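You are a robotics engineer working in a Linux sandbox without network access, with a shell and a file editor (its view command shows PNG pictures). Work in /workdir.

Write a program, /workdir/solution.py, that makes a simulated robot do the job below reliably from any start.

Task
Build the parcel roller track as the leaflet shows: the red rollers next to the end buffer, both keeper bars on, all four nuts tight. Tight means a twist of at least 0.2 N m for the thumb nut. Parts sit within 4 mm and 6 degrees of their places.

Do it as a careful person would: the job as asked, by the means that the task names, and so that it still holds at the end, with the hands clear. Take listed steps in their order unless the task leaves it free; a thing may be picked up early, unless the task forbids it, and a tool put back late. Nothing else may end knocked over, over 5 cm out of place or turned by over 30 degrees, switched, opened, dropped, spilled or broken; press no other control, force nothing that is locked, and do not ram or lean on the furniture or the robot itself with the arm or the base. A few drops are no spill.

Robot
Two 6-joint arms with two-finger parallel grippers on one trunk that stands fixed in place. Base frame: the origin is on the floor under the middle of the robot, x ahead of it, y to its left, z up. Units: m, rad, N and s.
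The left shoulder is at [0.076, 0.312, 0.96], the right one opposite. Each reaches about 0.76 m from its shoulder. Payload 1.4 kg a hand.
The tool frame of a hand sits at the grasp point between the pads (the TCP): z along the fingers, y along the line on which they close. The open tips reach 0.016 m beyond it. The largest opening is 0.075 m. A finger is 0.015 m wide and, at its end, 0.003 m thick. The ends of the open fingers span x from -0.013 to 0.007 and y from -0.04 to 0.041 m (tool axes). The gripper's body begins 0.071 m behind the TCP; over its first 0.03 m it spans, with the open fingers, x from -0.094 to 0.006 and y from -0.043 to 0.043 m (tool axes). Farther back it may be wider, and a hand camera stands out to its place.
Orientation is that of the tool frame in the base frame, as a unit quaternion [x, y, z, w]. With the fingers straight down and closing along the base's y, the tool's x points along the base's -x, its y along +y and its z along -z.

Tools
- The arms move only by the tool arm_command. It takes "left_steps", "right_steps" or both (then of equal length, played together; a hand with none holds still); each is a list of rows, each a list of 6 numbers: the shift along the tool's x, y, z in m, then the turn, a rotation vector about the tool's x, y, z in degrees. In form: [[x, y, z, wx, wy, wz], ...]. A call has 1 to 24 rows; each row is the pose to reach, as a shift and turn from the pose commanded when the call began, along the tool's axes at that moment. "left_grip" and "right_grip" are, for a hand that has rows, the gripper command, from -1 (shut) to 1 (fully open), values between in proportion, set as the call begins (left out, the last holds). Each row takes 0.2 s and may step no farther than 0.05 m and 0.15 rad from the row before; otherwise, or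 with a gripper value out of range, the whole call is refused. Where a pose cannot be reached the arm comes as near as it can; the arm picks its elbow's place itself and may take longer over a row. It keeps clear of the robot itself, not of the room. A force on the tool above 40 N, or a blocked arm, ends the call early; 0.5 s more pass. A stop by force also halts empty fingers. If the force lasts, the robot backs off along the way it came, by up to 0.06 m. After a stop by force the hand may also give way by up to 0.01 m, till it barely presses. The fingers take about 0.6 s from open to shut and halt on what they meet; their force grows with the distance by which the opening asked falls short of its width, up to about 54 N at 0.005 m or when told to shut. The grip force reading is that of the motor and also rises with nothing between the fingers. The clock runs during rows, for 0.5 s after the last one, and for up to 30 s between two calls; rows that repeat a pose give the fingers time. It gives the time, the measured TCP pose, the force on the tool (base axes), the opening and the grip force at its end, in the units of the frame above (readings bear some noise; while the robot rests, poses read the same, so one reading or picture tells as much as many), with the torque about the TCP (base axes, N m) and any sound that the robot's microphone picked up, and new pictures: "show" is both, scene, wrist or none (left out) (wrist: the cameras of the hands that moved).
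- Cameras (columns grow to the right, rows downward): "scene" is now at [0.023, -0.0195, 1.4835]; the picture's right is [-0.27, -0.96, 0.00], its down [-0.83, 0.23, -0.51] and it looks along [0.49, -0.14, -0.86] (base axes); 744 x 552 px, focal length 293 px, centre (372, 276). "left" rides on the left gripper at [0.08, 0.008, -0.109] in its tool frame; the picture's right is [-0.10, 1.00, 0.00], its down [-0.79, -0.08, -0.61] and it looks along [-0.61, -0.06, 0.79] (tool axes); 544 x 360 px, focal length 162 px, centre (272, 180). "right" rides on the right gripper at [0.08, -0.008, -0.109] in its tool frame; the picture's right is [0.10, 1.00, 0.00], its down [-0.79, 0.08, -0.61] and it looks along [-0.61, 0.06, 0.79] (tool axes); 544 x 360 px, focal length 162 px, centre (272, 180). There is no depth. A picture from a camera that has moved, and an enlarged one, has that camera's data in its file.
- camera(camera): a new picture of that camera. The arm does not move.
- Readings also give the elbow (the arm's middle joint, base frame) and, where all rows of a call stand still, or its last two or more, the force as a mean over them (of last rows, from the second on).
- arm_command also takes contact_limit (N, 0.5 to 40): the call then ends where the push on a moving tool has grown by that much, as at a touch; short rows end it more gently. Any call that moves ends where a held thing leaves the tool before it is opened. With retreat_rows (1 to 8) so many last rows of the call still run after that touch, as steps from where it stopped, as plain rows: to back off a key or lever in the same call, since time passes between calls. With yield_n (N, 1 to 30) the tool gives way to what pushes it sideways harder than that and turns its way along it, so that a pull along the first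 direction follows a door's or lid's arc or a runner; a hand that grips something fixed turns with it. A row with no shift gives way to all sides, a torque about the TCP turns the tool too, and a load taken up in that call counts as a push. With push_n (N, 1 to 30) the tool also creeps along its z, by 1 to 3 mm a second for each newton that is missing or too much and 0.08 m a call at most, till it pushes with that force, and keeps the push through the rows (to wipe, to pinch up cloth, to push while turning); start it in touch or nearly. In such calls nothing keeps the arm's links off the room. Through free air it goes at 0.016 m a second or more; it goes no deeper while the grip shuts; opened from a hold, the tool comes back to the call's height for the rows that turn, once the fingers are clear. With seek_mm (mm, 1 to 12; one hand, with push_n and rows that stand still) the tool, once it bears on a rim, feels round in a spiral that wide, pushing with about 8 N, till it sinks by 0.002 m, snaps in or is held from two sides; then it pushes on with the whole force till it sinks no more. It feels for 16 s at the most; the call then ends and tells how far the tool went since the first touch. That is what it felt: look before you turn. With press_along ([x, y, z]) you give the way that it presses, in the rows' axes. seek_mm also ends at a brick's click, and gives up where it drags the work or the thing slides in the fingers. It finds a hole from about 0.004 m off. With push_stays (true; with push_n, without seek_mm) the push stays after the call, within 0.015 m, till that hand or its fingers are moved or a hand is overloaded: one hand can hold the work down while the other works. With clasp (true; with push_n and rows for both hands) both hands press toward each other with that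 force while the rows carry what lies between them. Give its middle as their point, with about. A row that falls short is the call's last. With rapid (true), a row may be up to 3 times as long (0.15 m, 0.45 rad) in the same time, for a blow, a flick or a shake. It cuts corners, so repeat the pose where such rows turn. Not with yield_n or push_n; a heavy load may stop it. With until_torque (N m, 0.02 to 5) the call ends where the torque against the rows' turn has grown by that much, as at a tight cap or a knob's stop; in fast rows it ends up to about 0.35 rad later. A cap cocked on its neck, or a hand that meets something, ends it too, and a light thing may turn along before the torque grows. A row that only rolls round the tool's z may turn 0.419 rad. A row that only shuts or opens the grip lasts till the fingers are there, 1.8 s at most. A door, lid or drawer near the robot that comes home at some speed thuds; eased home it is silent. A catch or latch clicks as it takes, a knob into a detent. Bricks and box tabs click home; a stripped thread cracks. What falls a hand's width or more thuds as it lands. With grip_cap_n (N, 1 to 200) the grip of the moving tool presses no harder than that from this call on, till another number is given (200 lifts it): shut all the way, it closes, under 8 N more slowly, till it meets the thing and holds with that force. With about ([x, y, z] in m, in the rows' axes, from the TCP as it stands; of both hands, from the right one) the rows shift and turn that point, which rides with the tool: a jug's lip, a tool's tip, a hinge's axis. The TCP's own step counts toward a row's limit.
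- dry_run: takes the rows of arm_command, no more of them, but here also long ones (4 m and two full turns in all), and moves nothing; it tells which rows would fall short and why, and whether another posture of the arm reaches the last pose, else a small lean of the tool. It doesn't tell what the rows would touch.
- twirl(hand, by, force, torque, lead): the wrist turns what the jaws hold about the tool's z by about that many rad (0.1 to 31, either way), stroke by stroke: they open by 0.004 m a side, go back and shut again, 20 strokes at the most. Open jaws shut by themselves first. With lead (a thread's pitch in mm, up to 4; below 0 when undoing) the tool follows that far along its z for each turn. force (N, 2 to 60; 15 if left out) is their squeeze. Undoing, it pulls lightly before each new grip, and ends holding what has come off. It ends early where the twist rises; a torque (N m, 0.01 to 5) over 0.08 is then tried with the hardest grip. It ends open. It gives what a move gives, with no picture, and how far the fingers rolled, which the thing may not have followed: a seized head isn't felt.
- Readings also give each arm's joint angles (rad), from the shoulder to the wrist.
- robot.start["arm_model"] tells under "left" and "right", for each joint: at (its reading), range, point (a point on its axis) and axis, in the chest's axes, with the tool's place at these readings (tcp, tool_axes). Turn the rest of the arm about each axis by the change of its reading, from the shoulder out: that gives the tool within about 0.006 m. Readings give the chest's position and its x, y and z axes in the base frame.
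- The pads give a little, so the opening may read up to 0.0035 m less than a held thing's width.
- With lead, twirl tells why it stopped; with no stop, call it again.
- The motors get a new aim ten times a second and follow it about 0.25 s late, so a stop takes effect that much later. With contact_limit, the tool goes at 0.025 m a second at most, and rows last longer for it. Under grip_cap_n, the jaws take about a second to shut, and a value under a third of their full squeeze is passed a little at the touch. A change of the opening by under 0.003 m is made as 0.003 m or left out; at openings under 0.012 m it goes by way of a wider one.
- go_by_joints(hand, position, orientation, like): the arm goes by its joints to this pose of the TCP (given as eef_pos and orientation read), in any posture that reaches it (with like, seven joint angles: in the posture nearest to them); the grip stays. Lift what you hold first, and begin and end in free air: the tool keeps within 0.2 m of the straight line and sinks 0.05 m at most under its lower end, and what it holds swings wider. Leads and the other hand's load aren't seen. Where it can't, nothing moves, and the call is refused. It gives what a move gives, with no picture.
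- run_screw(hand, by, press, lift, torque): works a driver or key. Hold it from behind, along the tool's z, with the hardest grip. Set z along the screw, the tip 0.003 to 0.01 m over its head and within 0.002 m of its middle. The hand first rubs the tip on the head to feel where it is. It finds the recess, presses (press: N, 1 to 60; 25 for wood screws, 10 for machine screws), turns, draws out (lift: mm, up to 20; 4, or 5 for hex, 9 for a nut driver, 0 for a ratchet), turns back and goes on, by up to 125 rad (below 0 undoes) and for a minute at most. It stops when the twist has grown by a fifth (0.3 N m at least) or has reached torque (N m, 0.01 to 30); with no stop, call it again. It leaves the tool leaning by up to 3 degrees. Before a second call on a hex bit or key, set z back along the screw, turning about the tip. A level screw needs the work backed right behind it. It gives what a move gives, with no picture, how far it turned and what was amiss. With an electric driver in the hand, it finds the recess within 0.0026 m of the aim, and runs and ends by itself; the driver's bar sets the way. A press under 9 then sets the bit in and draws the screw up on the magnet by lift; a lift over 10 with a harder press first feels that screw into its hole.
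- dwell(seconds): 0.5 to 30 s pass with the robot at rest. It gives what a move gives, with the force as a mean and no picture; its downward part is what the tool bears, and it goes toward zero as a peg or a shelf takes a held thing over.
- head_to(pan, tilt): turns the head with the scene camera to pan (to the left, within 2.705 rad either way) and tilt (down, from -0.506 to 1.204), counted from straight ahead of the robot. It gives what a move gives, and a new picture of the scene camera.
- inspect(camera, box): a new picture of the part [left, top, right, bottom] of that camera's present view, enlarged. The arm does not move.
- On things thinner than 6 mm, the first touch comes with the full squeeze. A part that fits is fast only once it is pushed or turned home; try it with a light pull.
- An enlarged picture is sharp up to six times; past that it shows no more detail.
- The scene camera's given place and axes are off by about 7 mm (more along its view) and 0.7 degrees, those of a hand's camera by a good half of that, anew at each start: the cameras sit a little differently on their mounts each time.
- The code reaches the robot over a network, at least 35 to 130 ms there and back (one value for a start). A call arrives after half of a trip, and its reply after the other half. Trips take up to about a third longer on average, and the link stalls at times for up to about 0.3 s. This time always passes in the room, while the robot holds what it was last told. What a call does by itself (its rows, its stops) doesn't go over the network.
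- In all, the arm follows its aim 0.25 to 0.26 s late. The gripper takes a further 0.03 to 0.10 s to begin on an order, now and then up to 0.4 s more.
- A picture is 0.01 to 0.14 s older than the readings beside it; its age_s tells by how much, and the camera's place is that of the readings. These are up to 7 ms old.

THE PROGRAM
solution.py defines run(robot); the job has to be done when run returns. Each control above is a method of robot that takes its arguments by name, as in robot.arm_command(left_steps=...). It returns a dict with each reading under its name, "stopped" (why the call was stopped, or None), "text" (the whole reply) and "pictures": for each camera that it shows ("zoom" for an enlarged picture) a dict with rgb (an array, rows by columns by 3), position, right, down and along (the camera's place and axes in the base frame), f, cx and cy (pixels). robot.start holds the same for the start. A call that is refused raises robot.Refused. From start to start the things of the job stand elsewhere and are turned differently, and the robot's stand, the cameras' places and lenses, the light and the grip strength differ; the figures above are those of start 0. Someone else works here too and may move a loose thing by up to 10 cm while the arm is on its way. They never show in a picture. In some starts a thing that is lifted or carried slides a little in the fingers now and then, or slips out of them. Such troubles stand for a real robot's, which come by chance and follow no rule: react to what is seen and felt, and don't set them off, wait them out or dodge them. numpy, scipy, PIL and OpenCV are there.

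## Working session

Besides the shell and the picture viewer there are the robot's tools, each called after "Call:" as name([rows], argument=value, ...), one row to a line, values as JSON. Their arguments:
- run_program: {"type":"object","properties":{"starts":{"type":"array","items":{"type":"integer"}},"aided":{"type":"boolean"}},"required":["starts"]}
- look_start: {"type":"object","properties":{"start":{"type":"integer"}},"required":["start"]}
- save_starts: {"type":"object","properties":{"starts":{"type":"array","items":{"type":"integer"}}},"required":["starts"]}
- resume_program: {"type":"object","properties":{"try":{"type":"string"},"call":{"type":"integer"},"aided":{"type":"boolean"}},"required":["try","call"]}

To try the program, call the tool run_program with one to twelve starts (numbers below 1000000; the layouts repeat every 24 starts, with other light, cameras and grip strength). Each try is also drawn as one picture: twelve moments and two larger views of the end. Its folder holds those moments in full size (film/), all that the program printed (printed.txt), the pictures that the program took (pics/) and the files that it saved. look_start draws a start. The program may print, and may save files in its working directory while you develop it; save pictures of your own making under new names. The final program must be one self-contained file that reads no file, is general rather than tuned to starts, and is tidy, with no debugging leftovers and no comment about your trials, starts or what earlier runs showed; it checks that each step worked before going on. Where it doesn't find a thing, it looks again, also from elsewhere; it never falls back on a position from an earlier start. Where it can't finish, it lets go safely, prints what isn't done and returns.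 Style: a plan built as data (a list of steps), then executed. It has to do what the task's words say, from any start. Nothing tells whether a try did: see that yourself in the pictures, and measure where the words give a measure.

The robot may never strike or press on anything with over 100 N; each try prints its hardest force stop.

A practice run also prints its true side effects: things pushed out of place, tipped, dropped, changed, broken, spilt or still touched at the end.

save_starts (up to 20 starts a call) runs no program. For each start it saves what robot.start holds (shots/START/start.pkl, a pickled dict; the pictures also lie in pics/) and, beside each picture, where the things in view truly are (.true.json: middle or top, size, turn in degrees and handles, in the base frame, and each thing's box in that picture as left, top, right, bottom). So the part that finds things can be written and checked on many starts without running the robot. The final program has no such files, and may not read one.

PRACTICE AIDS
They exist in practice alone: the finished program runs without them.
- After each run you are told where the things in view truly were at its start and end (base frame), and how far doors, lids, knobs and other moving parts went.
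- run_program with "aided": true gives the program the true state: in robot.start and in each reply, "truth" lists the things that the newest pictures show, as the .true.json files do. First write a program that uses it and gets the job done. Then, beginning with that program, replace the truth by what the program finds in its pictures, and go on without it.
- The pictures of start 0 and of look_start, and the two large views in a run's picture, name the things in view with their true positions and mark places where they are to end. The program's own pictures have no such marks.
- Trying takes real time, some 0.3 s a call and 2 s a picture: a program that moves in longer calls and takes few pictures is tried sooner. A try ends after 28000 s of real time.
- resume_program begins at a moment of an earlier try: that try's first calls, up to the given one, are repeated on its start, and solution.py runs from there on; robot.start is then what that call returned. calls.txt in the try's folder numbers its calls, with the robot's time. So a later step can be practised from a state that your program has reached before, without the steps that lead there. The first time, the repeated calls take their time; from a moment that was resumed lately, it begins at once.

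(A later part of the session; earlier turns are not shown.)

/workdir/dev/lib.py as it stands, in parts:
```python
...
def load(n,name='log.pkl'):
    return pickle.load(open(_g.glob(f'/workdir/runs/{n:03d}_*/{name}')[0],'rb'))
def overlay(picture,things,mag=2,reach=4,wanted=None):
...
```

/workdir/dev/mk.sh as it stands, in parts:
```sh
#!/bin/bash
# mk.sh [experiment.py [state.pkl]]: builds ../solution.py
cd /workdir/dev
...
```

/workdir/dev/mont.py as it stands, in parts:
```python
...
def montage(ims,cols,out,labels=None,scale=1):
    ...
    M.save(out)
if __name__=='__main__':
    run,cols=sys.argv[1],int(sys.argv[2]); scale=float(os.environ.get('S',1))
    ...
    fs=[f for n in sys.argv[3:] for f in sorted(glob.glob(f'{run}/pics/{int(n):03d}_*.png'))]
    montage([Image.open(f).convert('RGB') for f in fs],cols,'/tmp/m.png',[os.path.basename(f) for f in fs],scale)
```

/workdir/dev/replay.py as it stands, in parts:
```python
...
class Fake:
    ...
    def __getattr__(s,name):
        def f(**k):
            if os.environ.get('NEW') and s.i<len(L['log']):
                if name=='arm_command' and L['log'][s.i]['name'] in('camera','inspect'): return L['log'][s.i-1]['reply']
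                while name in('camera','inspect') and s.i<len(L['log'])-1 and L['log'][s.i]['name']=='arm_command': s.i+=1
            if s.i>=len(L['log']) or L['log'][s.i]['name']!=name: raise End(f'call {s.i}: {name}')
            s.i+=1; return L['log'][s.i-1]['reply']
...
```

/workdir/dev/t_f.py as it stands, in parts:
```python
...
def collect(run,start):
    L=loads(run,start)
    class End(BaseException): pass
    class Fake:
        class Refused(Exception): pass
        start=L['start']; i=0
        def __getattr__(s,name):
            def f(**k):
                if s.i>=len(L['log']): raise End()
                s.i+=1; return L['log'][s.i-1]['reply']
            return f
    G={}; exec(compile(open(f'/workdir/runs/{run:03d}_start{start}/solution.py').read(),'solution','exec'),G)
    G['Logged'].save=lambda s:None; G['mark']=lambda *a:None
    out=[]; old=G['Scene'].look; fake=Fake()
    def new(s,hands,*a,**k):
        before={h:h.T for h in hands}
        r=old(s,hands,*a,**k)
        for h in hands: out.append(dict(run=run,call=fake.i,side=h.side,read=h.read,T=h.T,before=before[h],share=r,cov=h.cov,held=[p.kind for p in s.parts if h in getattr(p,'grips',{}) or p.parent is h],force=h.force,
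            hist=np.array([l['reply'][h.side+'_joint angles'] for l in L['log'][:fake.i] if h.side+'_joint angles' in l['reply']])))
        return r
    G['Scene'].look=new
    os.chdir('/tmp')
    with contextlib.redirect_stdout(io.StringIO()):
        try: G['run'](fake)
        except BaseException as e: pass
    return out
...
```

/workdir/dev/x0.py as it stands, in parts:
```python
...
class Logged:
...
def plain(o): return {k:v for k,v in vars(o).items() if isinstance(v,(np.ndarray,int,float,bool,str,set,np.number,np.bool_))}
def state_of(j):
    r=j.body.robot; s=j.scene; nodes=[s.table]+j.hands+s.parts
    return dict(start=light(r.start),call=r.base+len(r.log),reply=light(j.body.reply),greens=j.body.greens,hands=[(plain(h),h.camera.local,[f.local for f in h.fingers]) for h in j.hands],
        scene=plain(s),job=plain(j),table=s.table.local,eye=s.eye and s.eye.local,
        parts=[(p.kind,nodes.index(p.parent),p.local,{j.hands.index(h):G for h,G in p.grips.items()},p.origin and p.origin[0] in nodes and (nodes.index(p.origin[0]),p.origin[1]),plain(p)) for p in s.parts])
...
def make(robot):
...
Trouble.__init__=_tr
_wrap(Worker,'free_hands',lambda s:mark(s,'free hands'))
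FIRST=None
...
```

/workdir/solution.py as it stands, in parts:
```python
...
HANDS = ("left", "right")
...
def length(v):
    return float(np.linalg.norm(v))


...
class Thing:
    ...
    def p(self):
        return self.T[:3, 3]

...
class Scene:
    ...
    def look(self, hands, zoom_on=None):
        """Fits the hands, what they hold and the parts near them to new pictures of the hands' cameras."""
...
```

Call:
run_program(starts=[1,11,3,5])

```text
start 1: the program ran to its end; ended at 1333 s after 732 calls; force stops 0; side effects: none; picture: runs/023_start1/film.png
truly, at the start (base frame, m): steel roller middle [0.593, 0.346, 0.765], turned -117.0 degrees; steel roller middle [0.573, 0.306, 0.765], turned -117.0 degrees; steel roller middle [0.531, 0.227, 0.765], turned -117.0 degrees; steel roller middle [0.548, -0.374, 0.765], turned -107.0 degrees; steel roller middle [0.523, -0.461, 0.765], turned -107.0 degrees; steel roller middle [0.51, -0.504, 0.765], turned -107.0 degrees; brake roller middle [0.552, 0.267, 0.765], turned -117.0 degrees; brake roller middle [0.536, -0.418, 0.765], turned -107.0 degrees; keeper bar middle [0.354, -0.056, 0.748], turned -94.0 degrees; keeper bar middle [0.413, -0.003, 0.748], turned -93.0 degrees; end buffer middle [0.688, -0.217, 0.765], turned 158.0 degrees; thumb nut middle [0.346, 0.2, 0.749], turned 107.0 degrees; thumb nut middle [0.401, 0.269, 0.749], turned 10.0 degrees; thumb nut middle [0.367, -0.292, 0.749], turned -52.0 degrees; thumb nut middle [0.365, -0.364, 0.749], turned -110.0 degrees; roller rest middle [0.529, -0.438, 0.754], turned -107.0 degrees
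truly, at the end (base frame, m): steel roller middle [0.49, 0.109, 0.78], turned -90.0 degrees; steel roller middle [0.49, 0.064, 0.78], turned -90.0 degrees; steel roller middle [0.49, 0.019, 0.78], turned -90.0 degrees; steel roller middle [0.491, -0.116, 0.78], turned -90.0 degrees; steel roller middle [0.491, -0.025, 0.78], turned -90.0 degrees; steel roller middle [0.491, -0.071, 0.78], turned -90.0 degrees; brake roller middle [0.491, -0.205, 0.78], turned -90.0 degrees; brake roller middle [0.49, -0.161, 0.78], turned -90.0 degrees; keeper bar middle [0.565, -0.049, 0.793], turned -90.0 degrees; keeper bar middle [0.414, -0.048, 0.793], turned -90.0 degrees; end buffer middle [0.692, -0.251, 0.751], turned 10.0 degrees; thumb nut middle [0.414, 0.139, 0.81], turned 153.0 degrees; thumb nut middle [0.564, 0.139, 0.81], turned 41.0 degrees; thumb nut middle [0.415, -0.235, 0.81], turned 12.0 degrees; thumb nut middle [0.565, -0.235, 0.81], turned -52.0 degrees; roller rest middle [0.526, -0.438, 0.754], turned -106.0 degrees
far keeper bar: the bar is not where it was (31 of 63 edge points)
  while putting the bar back: the table is not where it was (0 of 0 edge points)
end buffer: the buffer is not where it was (79 of 185 edge points)
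  while putting the buffer back: the table is not where it was (0 of 0 edge points)
end buffer: the buffer is not where it was (46 of 151 edge points)
end buffer: the buffer is not where it was (47 of 154 edge points)
end buffer: the buffer is not where it was (44 of 151 edge points)
end buffer: the buffer is not where it was (37 of 153 edge points)
Not done: end buffer; check the track

start 11: the program ran to its end; ended at 277 s after 192 calls; force stops 0; side effects: none; picture: runs/023_start11/film.png
truly, at the start (base frame, m): steel roller middle [0.626, 0.383, 0.765], turned -119.0 degrees; steel roller middle [0.605, 0.344, 0.765], turned -119.0 degrees; steel roller middle [0.561, 0.265, 0.765], turned -119.0 degrees; steel roller middle [0.562, -0.368, 0.765], turned -105.0 degrees; steel roller middle [0.539, -0.455, 0.765], turned -105.0 degrees; steel roller middle [0.527, -0.498, 0.765], turned -105.0 degrees; brake roller middle [0.583, 0.304, 0.765], turned -119.0 degrees; brake roller middle [0.55, -0.411, 0.765], turned -105.0 degrees; keeper bar middle [0.393, -0.043, 0.748], turned -90.0 degrees; keeper bar middle [0.462, -0.044, 0.748], turned -87.0 degrees; end buffer middle [0.745, -0.22, 0.765], turned -162.0 degrees; thumb nut middle [0.439, 0.237, 0.749], turned -13.0 degrees; thumb nut middle [0.388, 0.259, 0.749], turned 73.0 degrees; thumb nut middle [0.423, -0.281, 0.749], turned -46.0 degrees; thumb nut middle [0.36, -0.29, 0.749], turned -167.0 degrees; roller rest middle [0.545, -0.432, 0.754], turned -105.0 degrees
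truly, at the end (base frame, m): steel roller middle [0.584, 0.109, 0.78], turned -90.0 degrees; steel roller middle [0.586, 0.064, 0.78], turned -90.0 degrees; steel roller middle [0.583, 0.019, 0.78], turned -90.0 degrees; steel roller middle [0.586, -0.115, 0.78], turned -90.0 degrees; steel roller middle [0.586, -0.026, 0.78], turned -90.0 degrees; steel roller middle [0.586, -0.07, 0.78], turned -90.0 degrees; brake roller middle [0.586, -0.206, 0.78], turned -90.0 degrees; brake roller middle [0.586, -0.16, 0.78], turned -90.0 degrees; keeper bar middle [0.562, -0.047, 0.802], turned -90.0 degrees; keeper bar middle [0.462, -0.044, 0.748], turned -87.0 degrees; end buffer middle [0.745, -0.22, 0.765], turned -162.0 degrees; thumb nut middle [0.439, 0.237, 0.749], turned -13.0 degrees; thumb nut middle [0.388, 0.259, 0.749], turned 73.0 degrees; thumb nut middle [0.423, -0.281, 0.749], turned -46.0 degrees; thumb nut middle [0.36, -0.29, 0.749], turned -167.0 degrees; roller rest middle [0.538, -0.433, 0.754], turned -104.0 degrees
near keeper bar: the right hand does not reach a keeper bar or its place
near keeper bar: the right hand does not reach a keeper bar or its place
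near keeper bar: the right hand does not reach a keeper bar or its place
near keeper bar: the right hand does not reach a keeper bar or its place
near keeper bar: the right hand does not reach a keeper bar or its place
Not done: near keeper bar; draw the frame within reach; far keeper bar; thumb nut 1 on and tight; thumb nut 2 on and tight; thumb nut 3 on and tight; thumb nut 4 on and tight; end buffer; check the track

start 3: the program ran to its end; ended at 1219 s after 635 calls; force stops 1, the hardest at 40 N; side effects: track buffer is still touched; picture: runs/023_start3/film.png
truly, at the start (base frame, m): steel roller middle [0.555, 0.28, 0.765], turned -86.0 degrees; steel roller middle [0.558, 0.235, 0.765], turned -86.0 degrees; steel roller middle [0.564, 0.145, 0.765], turned -86.0 degrees; steel roller middle [0.541, -0.417, 0.765], turned -84.0 degrees; steel roller middle [0.551, -0.506, 0.765], turned -84.0 degrees; steel roller middle [0.556, -0.551, 0.765], turned -84.0 degrees; brake roller middle [0.561, 0.19, 0.765], turned -86.0 degrees; brake roller middle [0.546, -0.461, 0.765], turned -84.0 degrees; keeper bar middle [0.355, -0.109, 0.748], turned -92.0 degrees; keeper bar middle [0.411, -0.085, 0.748], turned -87.0 degrees; end buffer middle [0.684, -0.266, 0.765], turned -42.0 degrees; thumb nut middle [0.353, 0.148, 0.749], turned -34.0 degrees; thumb nut middle [0.411, 0.238, 0.749], turned -30.0 degrees; thumb nut middle [0.383, -0.358, 0.749], turned -167.0 degrees; thumb nut middle [0.338, -0.452, 0.749], turned -140.0 degrees; roller rest middle [0.548, -0.483, 0.754], turned -84.0 degrees
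truly, at the end (base frame, m): steel roller middle [0.484, 0.058, 0.78], turned -90.0 degrees; steel roller middle [0.484, 0.013, 0.78], turned -90.0 degrees; steel roller middle [0.485, -0.032, 0.78], turned -90.0 degrees; steel roller middle [0.485, -0.167, 0.78], turned -90.0 degrees; steel roller middle [0.485, -0.122, 0.78], turned -90.0 degrees; steel roller middle [0.485, -0.077, 0.78], turned -90.0 degrees; brake roller middle [0.484, -0.212, 0.78], turned -90.0 degrees; brake roller middle [0.485, -0.257, 0.78], turned -90.0 degrees; keeper bar middle [0.559, -0.099, 0.793], turned -90.0 degrees; keeper bar middle [0.408, -0.1, 0.793], turned -90.0 degrees; end buffer middle [0.242, -0.476, 0.976], turned -118.0 degrees; thumb nut middle [0.558, 0.088, 0.81], turned -18.0 degrees; thumb nut middle [0.408, 0.088, 0.81], turned -12.0 degrees; thumb nut middle [0.559, -0.286, 0.81], turned -148.0 degrees; thumb nut middle [0.409, -0.286, 0.81], turned -73.0 degrees; roller rest middle [0.545, -0.483, 0.754], turned -83.0 degrees
thumb nut 3 on and tight: the left hand reaches no nut
thumb nut 4 on and tight: a move was stopped in row 3 (right hand): the force on the tool passed its limit at 40 N (the readings are from after the stop); the commanded pose is now the measured one
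end buffer: the buffer is not where it was (97 of 209 edge points)
  while putting the buffer back: the table is not where it was (0 of 0 edge points)
end buffer: no hand reaches the end buffer
end buffer: no hand reaches the end buffer
end buffer: no hand reaches the end buffer
end buffer: no hand reaches the end buffer
Not done: end buffer; check the track

start 5: the program ran to its end; ended at 1380 s after 762 calls; force stops 0; side effects: track buffer is still touched; picture: runs/023_start5/film.png
truly, at the start (base frame, m): steel roller middle [0.515, 0.314, 0.765], turned -66.0 degrees; steel roller middle [0.533, 0.273, 0.765], turned -66.0 degrees; steel roller middle [0.569, 0.191, 0.765], turned -66.0 degrees; steel roller middle [0.523, -0.393, 0.765], turned -95.0 degrees; steel roller middle [0.515, -0.483, 0.765], turned -95.0 degrees; steel roller middle [0.511, -0.528, 0.765], turned -95.0 degrees; brake roller middle [0.551, 0.232, 0.765], turned -66.0 degrees; brake roller middle [0.519, -0.438, 0.765], turned -95.0 degrees; keeper bar middle [0.343, -0.112, 0.748], turned -92.0 degrees; keeper bar middle [0.401, -0.102, 0.748], turned -89.0 degrees; end buffer middle [0.648, -0.228, 0.765], turned -2.0 degrees; thumb nut middle [0.353, 0.12, 0.749], turned 102.0 degrees; thumb nut middle [0.354, 0.187, 0.749], turned -147.0 degrees; thumb nut middle [0.364, -0.354, 0.749], turned 54.0 degrees; thumb nut middle [0.356, -0.407, 0.749], turned 1.0 degrees; roller rest middle [0.542, 0.252, 0.754], turned -66.0 degrees
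truly, at the end (base frame, m): steel roller middle [0.469, 0.062, 0.78], turned -90.0 degrees; steel roller middle [0.469, 0.017, 0.78], turned -90.0 degrees; steel roller middle [0.471, -0.028, 0.78], turned -89.0 degrees; steel roller middle [0.472, -0.163, 0.78], turned -90.0 degrees; steel roller middle [0.471, -0.072, 0.78], turned -89.0 degrees; steel roller middle [0.472, -0.118, 0.78], turned -89.0 degrees; brake roller middle [0.473, -0.253, 0.78], turned -89.0 degrees; brake roller middle [0.472, -0.207, 0.78], turned -89.0 degrees; keeper bar middle [0.546, -0.095, 0.793], turned -89.0 degrees; keeper bar middle [0.395, -0.096, 0.793], turned -90.0 degrees; end buffer middle [0.245, -0.473, 0.981], turned 61.0 degrees; thumb nut middle [0.543, 0.092, 0.81], turned 127.0 degrees; thumb nut middle [0.393, 0.091, 0.81], turned -109.0 degrees; thumb nut middle [0.547, -0.282, 0.81], turned 116.0 degrees; thumb nut middle [0.397, -0.283, 0.81], turned 67.0 degrees; roller rest middle [0.513, -0.46, 0.754], turned -94.0 degrees
far keeper bar: the left hand does not reach a keeper bar or its place
far keeper bar: the bar is not where it was (35 of 72 edge points)
  while putting the bar back: the table is not where it was (0 of 0 edge points)
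thumb nut 3 on and tight: the nut does not go onto its pins
  while putting the nut back: the table is not where it was (0 of 0 edge points)
end buffer: the fingers do not get down round the buffer
end buffer: the buffer is not where it was (3 of 7 edge points)
end buffer: the buffer is not where it was (82 of 171 edge points)
  while putting the buffer back: the table is not where it was (0 of 0 edge points)
end buffer: no loose end buffer is in sight
end buffer: no loose end buffer is in sight
Not done: end buffer; check the track
```

```bash
cd /workdir/runs; for s in 1 3 5 11; do echo "=== $s"; grep -E "survey|TROUBLE|STOP|SOUND|pull needed" 023_start$s/trace.txt | cut -c1-260 | head -40; done
```

```text
=== 1
   3    2.9 survey missing [] frame(0.531 -0.044 0.740 -90) rack(0.524 -0.421 0.740 -107) rack(0.560 0.306 0.740 63) bar(0.409 0.014 0.748 87) bar(0.351 -0.039 0.748 86) buffer(0.684 -0.199 0.765 158) nut(0.361 -0.346 0.749 131) nut(0.398 0.288 0.749 20) nut(0
 170  226.3   pull needed 0.045
 191  256.9   pull needed 0.050
 227  294.0 TROUBLE the bar is not where it was (31 of 63 edge points)
 231  298.9 TROUBLE the table is not where it was (0 of 0 edge points)
 237  308.6 survey missing [] frame(0.485 -0.045 0.740 -90) rack(0.521 -0.419 0.740 -106) rack(0.556 0.305 0.740 62) bar(0.350 -0.039 0.748 86) buffer(0.684 -0.199 0.765 158) nut(0.361 -0.347 0.749 131) nut(0.363 -0.275 0.749 141) nut(0.398 0.288 0.749 48) nut
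 349  556.6 STOP stopped in row 3 (left hand): the torque grew by the amount asked; the commanded pose is now the measured one
 439  758.5 STOP stopped in row 5 (right hand): the torque grew by the amount asked; the commanded pose is now the measured one
 547  991.6 STOP stopped in row 19 (left hand): the torque grew by the amount asked; the commanded pose is now the measured one
 661 1218.3 STOP stopped in row 3 (right hand): the torque grew by the amount asked; the commanded pose is now the measured one
 681 1244.3 STOP stopped in row 2 (right hand): the torque grew by the amount asked; the commanded pose is now the measured one
 702 1262.9 TROUBLE the buffer is not where it was (79 of 185 edge points)
 705 1266.5 TROUBLE the table is not where it was (0 of 0 edge points)
 709 1272.8 survey missing [] frame(0.486 -0.045 0.740 -90) rack(0.521 -0.419 0.740 -106) rack(0.556 0.305 0.740 62) buffer(0.675 -0.229 0.765 -172) | load ste red ste ste ste red ste ste bar bar nut nut nut nut
 711 1281.3 TROUBLE the buffer is not where it was (46 of 151 edge points)
 715 1287.1 survey missing [] frame(0.486 -0.045 0.740 -90) rack(0.521 -0.419 0.740 -106) rack(0.556 0.305 0.740 62) buffer(0.676 -0.231 0.765 -172) | load ste red ste ste ste red ste ste bar bar nut nut nut nut
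 717 1295.8 TROUBLE the buffer is not where it was (47 of 154 edge points)
 721 1301.8 survey missing [] frame(0.486 -0.045 0.740 -90) rack(0.521 -0.419 0.740 -106) rack(0.556 0.305 0.740 62) buffer(0.675 -0.229 0.765 -172) | load ste red ste ste ste red ste ste bar bar nut nut nut nut
 723 1310.6 TROUBLE the buffer is not where it was (44 of 151 edge points)
 727 1316.5 survey missing [] frame(0.486 -0.045 0.740 -90) rack(0.521 -0.419 0.740 -106) rack(0.556 0.305 0.740 62) buffer(0.676 -0.230 0.765 -172) | load ste red ste ste ste red ste ste bar bar nut nut nut nut
 729 1325.3 TROUBLE the buffer is not where it was (37 of 153 edge points)
=== 3
   2    1.2 survey missing [] frame(0.546 -0.107 0.740 -90) rack(0.572 0.218 0.740 94) rack(0.559 -0.479 0.740 96) bar(0.423 -0.080 0.748 92) bar(0.367 -0.104 0.748 88) buffer(0.695 -0.262 0.765 138) nut(0.348 -0.448 0.749 122) nut(0.374 -0.701 0.749 154) nut(
 160  212.9   pull needed 0.055
 183  244.1   pull needed 0.060
 309  497.5 STOP stopped in row 7 (left hand): the torque grew by the amount asked; the commanded pose is now the measured one
 396  693.0 STOP stopped in row 3 (right hand): the torque grew by the amount asked; the commanded pose is now the measured one
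 409  704.0 TROUBLE the left hand reaches no nut
 411  707.8 survey missing [] frame(0.495 -0.108 0.740 -90) rack(0.568 0.218 0.740 94) rack(0.556 -0.478 0.740 97) buffer(0.695 -0.262 0.765 138) nut(0.393 -0.353 0.749 131) nut(0.365 0.154 0.749 7) | load ste red ste ste ste ste red ste bar bar nut nut
 502  927.3 STOP stopped in row 13 (left hand): the torque grew by the amount asked; the commanded pose is now the measured one
 519  948.4 STOP stopped in row 3 (right hand): the force on the tool passed its limit at 40 N (the readings are from after the stop); the commanded pose is now the me
 519  948.4 TROUBLE a move was stopped in row 3 (right hand): the force on the tool passed its limit at 40 N (the readings are from after the stop); the commanded pose is now the measured one
 523  953.8 survey missing [] frame(0.495 -0.108 0.740 -90) rack(0.569 0.218 0.740 94) rack(0.556 -0.478 0.740 97) buffer(0.695 -0.262 0.765 138) nut(0.393 -0.353 0.749 131) | load ste red ste ste ste ste red ste bar bar nut nut nut
 604 1178.3 STOP stopped in row 4 (right hand): the torque grew by the amount asked; the commanded pose is now the measured one
 627 1198.5 TROUBLE the buffer is not where it was (97 of 209 edge points)
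 630 1201.5 TROUBLE the table is not where it was (0 of 0 edge points)
 632 1205.7 survey missing [] frame(0.495 -0.108 0.740 -90) rack(0.569 0.218 0.740 94) rack(0.556 -0.478 0.740 97) buffer(0.983 0.353 0.765 -157) | load ste red ste ste ste ste red ste bar bar nut nut nut nut
 632 1205.7 TROUBLE no hand reaches the end buffer
 633 1205.7 survey missing [] frame(0.495 -0.108 0.740 -90) rack(0.569 0.218 0.740 94) rack(0.555 -0.478 0.740 97) buffer(0.982 0.353 0.765 -157) | load ste red ste ste ste ste red ste bar bar nut nut nut nut
 633 1205.7 TROUBLE no hand reaches the end buffer
 634 1205.7 survey missing [] frame(0.495 -0.108 0.740 -90) rack(0.569 0.218 0.740 94) rack(0.555 -0.478 0.740 97) buffer(0.983 0.353 0.765 -158) | load ste red ste ste ste ste red ste bar bar nut nut nut nut
 634 1205.7 TROUBLE no hand reaches the end buffer
 635 1205.7 survey missing [] frame(0.495 -0.108 0.740 -90) rack(0.569 0.218 0.740 94) rack(0.555 -0.478 0.740 97) buffer(0.983 0.353 0.765 -158) | load ste red ste ste ste ste red ste bar bar nut nut nut nut
 635 1205.7 TROUBLE no hand reaches the end buffer
=== 5
   3    3.5 survey missing [] frame(0.534 -0.104 0.740 -90) rack(0.518 -0.454 0.740 -95) rack(0.539 0.260 0.740 114) bar(0.400 -0.095 0.748 92) bar(0.342 -0.105 0.748 88) buffer(0.647 -0.220 0.765 178) nut(0.357 -0.401 0.749 129) nut(0.365 -0.348 0.749 130) nu
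 156  206.6   pull needed 0.060
 182  249.5   pull needed 0.065
 202  270.5 TROUBLE the left hand does not reach a keeper bar or its place
 208  279.2 survey missing [] frame(0.470 -0.102 0.740 -89) rack(0.535 0.259 0.740 114) rack(0.514 -0.453 0.740 87) bar(0.342 -0.105 0.748 88) buffer(0.648 -0.220 0.765 178) nut(0.357 -0.401 0.749 130) nut(0.365 -0.349 0.749 130) nut(0.351 0.194 0.749 47) nut(
 219  299.9 TROUBLE the bar is not where it was (35 of 72 edge points)
 223  304.7 TROUBLE the table is not where it was (0 of 0 edge points)
 229  314.2 survey missing [] frame(0.470 -0.102 0.740 -89) rack(0.535 0.260 0.740 114) rack(0.514 -0.453 0.740 87) bar(0.343 -0.106 0.748 88) buffer(0.648 -0.220 0.765 178) nut(0.357 -0.401 0.749 130) nut(0.365 -0.348 0.749 130) nut(0.351 0.194 0.749 47) nut(
 337  561.8 STOP stopped in row 3 (left hand): the torque grew by the amount asked; the commanded pose is now the measured one
 432  772.7 STOP stopped in row 3 (right hand): the torque grew by the amount asked; the commanded pose is now the measured one
 511  838.9 TROUBLE the nut does not go onto its pins
 514  842.6 TROUBLE the table is not where it was (0 of 0 edge points)
 518  848.4 survey missing [] frame(0.470 -0.102 0.740 -89) rack(0.535 0.260 0.740 114) rack(0.514 -0.453 0.740 -93) buffer(0.648 -0.220 0.765 178) nut(0.365 -0.348 0.749 130) nut(0.353 0.133 0.749 5) | load ste red ste ste ste red ste ste bar bar nut nut
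 605 1060.5 STOP stopped in row 20 (left hand): the torque grew by the amount asked; the commanded pose is now the measured one
 703 1283.6 STOP stopped in row 24 (right hand): the torque grew by the amount asked; the commanded pose is now the measured one
 729 1314.4 TROUBLE the fingers do not get down round the buffer
 735 1320.6 survey missing [] frame(0.469 -0.102 0.740 -89) rack(0.535 0.260 0.740 114) buffer(0.648 -0.220 0.765 178) | load ste red ste ste ste red ste ste bar bar nut nut nut nut
 738 1336.8 TROUBLE the buffer is not where it was (3 of 7 edge points)
 742 1342.0 survey missing [] frame(0.469 -0.102 0.740 -89) rack(0.535 0.260 0.740 114) rack(0.514 -0.453 0.740 87) buffer(0.648 -0.220 0.765 178) | load ste red ste ste ste red ste ste bar bar nut nut nut nut
 756 1365.3 TROUBLE the buffer is not where it was (82 of 171 edge points)
 759 1369.1 TROUBLE the table is not where it was (0 of 0 edge points)
 761 1372.8 survey missing ['buffer'] frame(0.469 -0.102 0.740 -89) rack(0.535 0.260 0.740 114) rack(0.514 -0.453 0.740 -93) | load ste red ste ste ste red ste ste bar bar nut nut nut nut
 761 1372.8 TROUBLE no loose end buffer is in sight
 762 1372.8 survey missing ['buffer'] frame(0.469 -0.102 0.740 -89) rack(0.535 0.260 0.740 114) rack(0.514 -0.453 0.740 -93) | load ste red ste ste ste red ste ste bar bar nut nut nut nut
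 762 1372.8 TROUBLE no loose end buffer is in sight
=== 11
   3    3.7 survey missing [] frame(0.588 -0.051 0.740 -91) rack(0.544 -0.422 0.740 -106) rack(0.601 0.337 0.740 61) bar(0.465 -0.032 0.748 93) bar(0.396 -0.031 0.748 90) buffer(0.746 -0.210 0.765 -163) nut(0.361 -0.277 0.749 90) nut(0.424 -0.270 0.749 145) nu
 169  222.9   pull needed 0.090
 187  242.3 TROUBLE the right hand does not reach a keeper bar or its place
 189  247.7 survey missing [] frame(0.588 -0.051 0.740 -91) rack(0.537 -0.421 0.740 -105) rack(0.596 0.335 0.740 61) bar(0.465 -0.032 0.748 93) buffer(0.746 -0.210 0.765 -163) nut(0.361 -0.277 0.749 90) nut(0.394 0.273 0.749 32) nut(0.424 -0.270 0.749 143) nut
 189  247.7 TROUBLE the right hand does not reach a keeper bar or its place
 190  247.7 survey missing [] frame(0.588 -0.051 0.740 -91) rack(0.537 -0.421 0.740 -105) rack(0.596 0.335 0.740 61) bar(0.465 -0.032 0.748 93) buffer(0.746 -0.210 0.765 -163) nut(0.361 -0.277 0.749 90) nut(0.394 0.273 0.749 32) nut(0.424 -0.270 0.749 143) nut
 190  247.7 TROUBLE the right hand does not reach a keeper bar or its place
 191  247.7 survey missing [] frame(0.588 -0.051 0.740 -91) rack(0.537 -0.421 0.740 -105) rack(0.596 0.335 0.740 61) bar(0.465 -0.032 0.748 93) buffer(0.746 -0.210 0.765 -163) nut(0.361 -0.277 0.749 90) nut(0.394 0.273 0.749 32) nut(0.424 -0.270 0.749 142) nut
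 191  247.7 TROUBLE the right hand does not reach a keeper bar or its place
 192  247.7 survey missing [] frame(0.588 -0.051 0.740 -91) rack(0.537 -0.421 0.740 -105) rack(0.596 0.335 0.740 61) bar(0.465 -0.032 0.748 93) buffer(0.746 -0.210 0.765 -163) nut(0.361 -0.277 0.749 90) nut(0.394 0.273 0.749 32) nut(0.424 -0.270 0.749 142) nut
 192  247.7 TROUBLE the right hand does not reach a keeper bar or its place
```

```bash
cd /workdir/runs; for s in 1 11 3 5; do stat -c '%y %n' 023_start$s/pics/$(ls 023_start$s/pics | head -1) 023_start$s/pics/$(ls 023_start$s/pics | tail -1) 023_start$s/film.png 023_start$s/trace.txt; ls 023_start$s/pics | wc -l; done; ls 023_start1/pics | head -12; python3 - <<'E'
import pickle
L=pickle.load(open('023_start1/log.pkl','rb'))
for i,c in enumerate(L['log'][:12]): print(i+1,c['name'],{k:v.keys() for k,v in c['reply']['pictures'].items()})
print(L['log'][1]['reply'].keys()); print(L['log'][1]['reply']['text'])
E
```

```text
1970-01-01 00:00:00.000000000 +0000 023_start1/pics/000_left.json
1970-01-01 00:00:00.000000000 +0000 023_start1/pics/790_right.png
1970-01-01 00:00:00.000000000 +0000 023_start1/film.png
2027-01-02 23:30:30.502409511 +0000 023_start1/trace.txt
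284
1970-01-01 00:00:00.000000000 +0000 023_start11/pics/000_left.json
1970-01-01 00:00:00.000000000 +0000 023_start11/pics/224_zoom.png
1970-01-01 00:00:00.000000000 +0000 023_start11/film.png
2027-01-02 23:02:58.933674618 +0000 023_start11/trace.txt
98
1970-01-01 00:00:00.000000000 +0000 023_start3/pics/000_left.json
1970-01-01 00:00:00.000000000 +0000 023_start3/pics/695_zoom.png
1970-01-01 00:00:00.000000000 +0000 023_start3/film.png
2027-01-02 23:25:24.057298717 +0000 023_start3/trace.txt
246
1970-01-01 00:00:00.000000000 +0000 023_start5/pics/000_left.json
1970-01-01 00:00:00.000000000 +0000 023_start5/pics/823_zoom.png
1970-01-01 00:00:00.000000000 +0000 023_start5/film.png
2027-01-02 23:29:05.505308057 +0000 023_start5/trace.txt
330
000_left.json
000_left.png
000_right.json
000_right.png
000_scene.json
000_scene.png
002_scene.json
002_scene.png
003_zoom.json
003_zoom.png
006_right.json
006_right.png
1 arm_command {}
2 head_to {'scene': dict_keys(['position', 'right', 'down', 'along', 'f', 'cx', 'cy', 'age_s'])}
3 inspect {'zoom': dict_keys(['position', 'right', 'down', 'along', 'f', 'cx', 'cy', 'age_s'])}
4 arm_command {}
5 camera {'right': dict_keys(['position', 'right', 'down', 'along', 'f', 'cx', 'cy', 'age_s'])}
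6 inspect {'zoom': dict_keys(['position', 'right', 'down', 'along', 'f', 'cx', 'cy', 'age_s'])}
7 arm_command {}
8 camera {'right': dict_keys(['position', 'right', 'down', 'along', 'f', 'cx', 'cy', 'age_s'])}
9 arm_command {}
10 arm_command {}
11 arm_command {}
12 arm_command {}
dict_keys(['stopped', 'text', 'time', 'left_eef_pos', 'left_orientation', 'left_force', 'left_torque', 'left_opening', 'left_finger_force', 'left_joint angles', 'left_elbow', 'right_eef_pos', 'right_orientation', 'right_force', 'right_torque', 'right_opening', 'right_finger_force', 'right_joint angles', 'right_elbow', 'chest position', 'chest axes', 'head pan, tilt', 'pictures'])
time: 2.9
left_eef_pos: [0.2362, 0.4922, 0.97]
left_orientation: [-0.001, 1.0, 0.008, -0.006]
left_force: [0.8, -0.1, 1.0]
left_torque: [0.02, -0.01, -0.04]
left_opening: 0.075
left_finger_force: 0.1
left_joint angles: [-0.707, 0.077, 0.0, 1.787, 1.276, 1.592, -0.705]
left_elbow: [0.0911, 0.3261, 1.2228]
right_eef_pos: [0.2476, -0.4694, 0.9902]
right_orientation: [0.244, 0.965, -0.023, 0.091]
right_force: [-0.1, 0.9, -0.8]
right_torque: [0.0, -0.01, 0.02]
right_opening: 0.075
right_finger_force: 0.1
right_joint angles: [-0.724, -0.079, 0.0, 1.845, 1.192, 1.529, -0.223]
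right_elbow: [0.06, -0.3001, 1.223]
chest position: [-0.0, 0.0001, 0.96]
chest axes: [[1.0, 0.0, 0.0], [0.0, 1.0, 0.0], [0.0, 0.0, 1.0]]
head pan, tilt: [0.0, 0.981]
```

```bash
cd /workdir/dev; cat > rp.py <<'E'
"""Offline replays: at(run,start,call) gives the job (in the present code) as it stood after that call of a logged try."""
from lib import *
import os,re,glob,io,contextlib
from PIL import Image
_x0=open('/workdir/dev/x0.py').read()
exec(compile(_x0,'x0','exec'))
class End(BaseException): pass
def folder(run,start): return f'/workdir/runs/{run:03d}_start{start}'
_logs={}
def log_of(run,start):
    if (run,start) not in _logs:
        d=folder(run,start); L=pickle.load(open(d+'/log.pkl','rb'))
        files=sorted((f for f in glob.glob(d+'/pics/*.png') if not f.split('/')[-1].startswith('000')),key=lambda f:int(f.split('/')[-1].split('_')[0])); k=0
        for c in L['log']:
            for name,shot in c['reply']['pictures'].items(): assert name in files[k],(name,files[k]); shot['file']=files[k]; k+=1
        marks=[(int(l.split()[0]),l.split('MARK ')[1].strip()) for l in open(d+'/trace.txt') if ' MARK ' in l]
        L['marks'],L['base']=marks,marks[0][0]
        _logs[run,start]=L
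    return _logs[run,start]
def reply_of(L,call):
    r=dict(L['log'][call-1-L['base']]['reply']); r['pictures']={k:dict(v,rgb=np.array(Image.open(v['file']).convert('RGB'))) for k,v in r['pictures'].items()}; return r
class Fake:
    class Refused(Exception): pass
    def __init__(s,L,call,end=10**9,loose=False): s.L,s.i,s.end,s.start,s.loose=L,call,end,L['start'],loose
    def __getattr__(s,name):
        def f(**k):
            L=s.L
            if s.i>=s.end or s.i-L['base']>=len(L['log']): raise End(f'call {s.i}')
            if L['log'][s.i-L['base']]['name']!=name: raise End(f'call {s.i+1}: {name} asked, log has {L["log"][s.i-L["base"]]["name"]}')
            s.i+=1; return reply_of(L,s.i)
        return f
def state_at(run,start,call):
    cache=f'/tmp/states/{run}_{start}_{call}.pkl'; d=folder(run,start)
    if os.path.exists(f'{d}/state_{call}.pkl'): return pickle.load(open(f'{d}/state_{call}.pkl','rb'))
    if not os.path.exists(cache):
        os.makedirs('/tmp/states',exist_ok=True); L=log_of(run,start)
        c0,name=[m for m in L['marks'] if m[0]<=call and m[1]!='free hands'][-1]
        G={}; exec(compile(open(d+'/solution.py').read(),'solution','exec'),G); G['RESUME']=None; G['mark']=lambda *a:None; G['_TRACE'][0]=open('/dev/null','w')
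        r=G['Logged'](Fake(L,c0,call)); r.state=pickle.load(open(f'{d}/state_{c0}.pkl','rb')); r.start=r.state['start']; r.base=c0
        j=G['make'](r); G['PLAN']=G['PLAN'][[e[0] for e in G['PLAN']].index(name):]
        try:
            with contextlib.redirect_stdout(io.StringIO()): G['work'](j)
        except End as e:
            if r._r.i!=call: print('replay ended at',e)
        pickle.dump(G['state_of'](j),open(cache,'wb'))
    return pickle.load(open(cache,'rb'))
def at(run,start,call,trace=True):
    import sys
    st=state_at(run,start,call); L=log_of(run,start); _TRACE[0]=sys.stdout if trace else open('/dev/null','w')
    r=Logged(Fake(L,call)); r.state=st; r.start=st['start']; r.base=call
    j=make(r); shots=j.shots=[]; old=j.body.developed
    def developed(*a): shots.append(old(*a)); return shots[-1]
    j.body.developed=developed
    return j
def show(j,pictures=None,mag=1.3,path='/tmp/m.png',cols=2):
    ims=[overlay(p,j.scene.things,mag=mag*544/p.size[0],wanted=[t for t in j.scene.things if t.kind!='hand']) for p in pictures or j.shots]
    montage(ims,min(cols,len(ims)),path)
def next_look(j):
    """Does the look that the log has next."""
    f=j.body.robot._r; L=f.L; calls=L['log'][f.i-L['base']:][:4]; hands=[]
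    for c in calls:
        if c['name']=='camera' and c['args']['camera'] not in [h.side for h in hands]: hands.append(j.hands[HANDS.index(c['args']['camera'])])
        else: break
    zoom=None
    if len(calls)>len(hands) and calls[len(hands)]['name']=='inspect' and hands[0].calibrated: zoom=min(j.scene.parts,key=lambda p:length(p.p-hands[0].p))
    j.scene.look(hands,zoom); return hands
if __name__=='__main__':
    import sys
    pics=[];ims=[]
    for spec in sys.argv[1:]:
        run,start,call=map(int,spec.split(':')); j=at(run,start,call); next_look(j)
        ims+=[overlay(p,j.scene.things,mag=float(os.environ.get('MAG',1.3))*544/p.size[0],wanted=[t for t in j.scene.things if t.kind!='hand']) for p in j.shots]
    montage(ims,min(2,len(ims)),'/tmp/m.png')
E
cat mont.py | head -30; sed -n '/MARK far keeper/,/MARK thumb nut 1/p' ../runs/023_start1/trace.txt | cut -c1-250 | head -24; sed -n '/MARK end buffer/,$p' ../runs/023_start1/trace.txt | cut -c1-250 | head -12
```

```text
import sys,glob,os
from PIL import Image, ImageDraw
def montage(ims,cols,out,labels=None,scale=1):
    ims=[i if isinstance(i,Image.Image) else Image.fromarray(i) for i in ims]
    ims=[i.resize((int(i.width*scale),int(i.height*scale)),Image.LANCZOS) for i in ims] if scale!=1 else ims
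    W=max(i.width for i in ims);H=max(i.height for i in ims); rows=(len(ims)+cols-1)//cols
    M=Image.new('RGB',(W*cols,H*rows)); d=ImageDraw.Draw(M)
    for k,i in enumerate(ims):
        M.paste(i,((k%cols)*W,(k//cols)*H))
        if labels: d.text(((k%cols)*W+3,(k//cols)*H+3),str(labels[k]),fill=(255,0,255))
    M.save(out)
if __name__=='__main__':
    run,cols=sys.argv[1],int(sys.argv[2]); scale=float(os.environ.get('S',1))
    run=glob.glob(f'/workdir/runs/{int(run):03d}_*')[0]
    fs=[f for n in sys.argv[3:] for f in sorted(glob.glob(f'{run}/pics/{int(n):03d}_*.png'))]
    montage([Image.open(f).convert('RGB') for f in fs],cols,'/tmp/m.png',[os.path.basename(f) for f in fs],scale)
 214  281.1 MARK far keeper bar
 214  281.1 take bar(0.351 -0.038 0.748 86) left tilt 35 right tilt 35
 217  284.1   look l[  1.0  -0.4   0.4  -0.2   0.2  -0.2] r[  0.8   1.0   2.2   0.2   0.3   0.4] frame 290/347 rack 0/0 rack 0/0 bar 47/87 bar 182/184
 220  288.3   taken [  1.2   0.0   0.1  -0.0   0.2   0.3] 0.0158 [  0.6  -0.0  -0.4  -0.1  -0.0  -0.0] 0.0158
 224  292.3   look l[ -0.9  -0.2   0.4   0.3   0.3  -0.3] r[  0.5  -1.4  -0.7  -0.4   0.2  -0.1] frame 400/452 rack 1/2 rack 93/97 bar 109/215 bar 38/63[  0.5   1.2  -1.0  -0.2  -0.3  -0.3]
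 225  294.0   miss  -2.9   1.7  33.2 F [-3.4  0.9 -0.4] |  -1.8   1.1  31.1 F [ 3.8  0.  -0.6]
 227  294.0   look l[  0.1  -0.8  -0.4   0.0   0.0  -0.0] r[  0.2  -0.1  -1.0   0.1   0.1   0.1] frame 407/468 rack 0/0 rack 126/131 bar 100/211 bar 31/63[ -0.9   0.4  -0.2   0.2  -0.1  -0.1]
 227  294.0 TROUBLE the bar is not where it was (31 of 63 edge points)
 227  294.0 MARK free hands
 231  298.9   look l[  0.8   1.8  -0.0  -0.2  -0.3   0.3] r[ -0.2   1.2   1.4   0.4  -0.3   0.1] frame 291/347 rack 0/0 rack 0/0 bar 68/105 bar 49/70[  0.7  -1.4  -0.2  -0.4   0.2   0.8]
 231  298.9 TROUBLE the table is not where it was (0 of 0 edge points)
 237  308.6 survey missing [] frame(0.485 -0.045 0.740 -90) rack(0.521 -0.419 0.740 -106) rack(0.556 0.305 0.740 62) bar(0.350 -0.039 0.748 86) buffer(0.684 -0.199 0.765 158) nut(0.361 -0.347 0.749 131) nut(0.363 -0.275 0.749 141) nut(0.398 0.288 0.7
 237  308.6 take bar(0.350 -0.039 0.748 86) left tilt 35 right tilt 35
 240  317.3   look l[  0.2  -0.7  -0.0  -0.0  -0.1   0.1] r[  0.1  -0.8  -0.2   0.1   0.0  -0.3] frame 299/366 bar 48/87 rack 0/1 rack 0/0 bar 147/150
 244  321.9   taken [ -0.9  -0.0   0.1   0.3   0.1   0.2] 0.0157 [  0.5   0.0  -0.8   0.4  -0.1   0.0] 0.0157
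 248  326.0   look l[ -1.3  -0.7   0.7   0.0   0.3  -0.4] r[ -0.3  -0.5  -0.4  -0.6   0.1   0.1] frame 427/481 bar 100/207 rack 1/1 rack 86/90 bar 35/64[ -0.1   0.6   0.5   0.1   0.1  -0.3]
 249  327.8   miss  -1.4  -0.3  36.5 F [ 1.4 -2.   0.4] |  -1.9   0.0  35.5 F [-10.8   1.2  -2. ]
 251  327.8   look l[ -0.6  -0.3  -0.9   0.1  -0.0  -0.1] r[  0.5  -0.3   0.5   0.1  -0.0  -0.2] frame 427/484 bar 95/202 rack 0/1 rack 110/117 bar 37/65[  0.3   0.4  -0.7   0.3  -0.0  -0.3]
 252  329.4   miss  -0.6   0.0  29.0 F [ 6.1  0.4 -0.2] |  -0.0   0.6  28.7 F [ 7.1 -2.2 -1. ]
 253  330.3   miss  -0.6   0.8  21.7 F [5.3 0.  0. ] |   0.9  -1.4  21.8 F [ 7.3 -2.1 -0.9]
 253  330.3   miss  -0.6   0.8  21.7 F [5.3 0.  0. ] |   0.9  -1.4  21.8 F [ 7.3 -2.1 -0.9]
 254  335.7   miss   0.3   1.3  15.5 F [-6.8  2.   1. ] |   0.6   1.1  16.1 F [ 2.3 -1.8  4.6]
 255  341.1   miss  -0.1  -1.4  14.8 F [0.6 0.9 5.6] |   1.1   1.1  15.1 F [ 1.2 -1.3  8. ]
 258  342.3   look l[  0.6   1.3   0.1  -0.1  -0.1  -0.0] r[ -0.7   1.2  -0.5  -0.1   0.2   0.2] frame 419/469 bar 82/198 rack 0/1 rack 153/158 bar 35/59[  1.2   0.6   0.7  -0.2   0.5  -0.4]
 693 1254.1 MARK end buffer
 693 1254.1 take buffer(0.686 -0.198 0.765 -23) right tilt 42
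 695 1256.4   look r[ -1.3   0.0  -1.5  -0.2   0.6   0.1] frame 23/29 rack 0/0 bar 84/114
 699 1261.5   taken [  0.6  -0.9  -1.4  -0.1  -0.0   0.3] 0.0205
 702 1262.9   look r[  0.4  -0.9  -0.3  -0.0   0.0   0.1] frame 32/45 rack 0/0 bar 60/89 buffer 79/185[ -6.8  -0.4   0.5  -0.2   0.3  -0.2]
 702 1262.9 TROUBLE the buffer is not where it was (79 of 185 edge points)
 702 1262.9 MARK free hands
 705 1266.5   look r[ -1.6   2.0  -2.2  -0.1   0.4  -0.0] frame 46/56 rack 0/0 bar 87/133 buffer 49/78[ -0.4  -0.2  -0.0   0.0  -0.4   0.1]
 705 1266.5 TROUBLE the table is not where it was (0 of 0 edge points)
 709 1272.8 survey missing [] frame(0.486 -0.045 0.740 -90) rack(0.521 -0.419 0.740 -106) rack(0.556 0.305 0.740 62) buffer(0.675 -0.229 0.765 -172) | load ste red ste ste ste red ste ste bar bar nut nut nut nut
 709 1272.8 take buffer(0.675 -0.229 0.765 8) right tilt 32
 711 1281.3   look r[ -0.3  -1.9   1.2   1.2   0.2   0.0] frame 48/63[ -1.2   1.7  -0.0   0.0  -0.0  -0.2] bar 51/86[ -0.1  -0.9  -1.8   0.0   0.3  -0.0] rack 101/120
```

```bash
cd /workdir/dev; time python3 rp.py 23:1:225 23:1:700 23:3:625 | cut -c1-250
```

```text
 227    0.0   look l[  0.1  -0.8  -0.4   0.0   0.0  -0.0] r[  0.2  -0.1  -1.0   0.1   0.1   0.1] frame 407/468 rack 0/0 rack 126/131 bar 100/211 bar 31/63[ -0.9   0.4  -0.2   0.2  -0.1  -0.1]
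 702    0.0   look r[  0.4  -0.9  -0.3  -0.0   0.0   0.1] frame 32/45 rack 0/0 bar 60/89 buffer 79/185[ -6.8  -0.4   0.5  -0.2   0.3  -0.2]
 627    0.0   look r[ -0.2   0.4  -1.1   0.1  -0.0  -0.0] frame 12/23 bar 24/51 rack 0/0 buffer 97/209[ -2.7  -1.3   0.6   0.3   0.7  -0.1]
real	0m7.644s
user	0m10.249s
sys	0m0.283s
```

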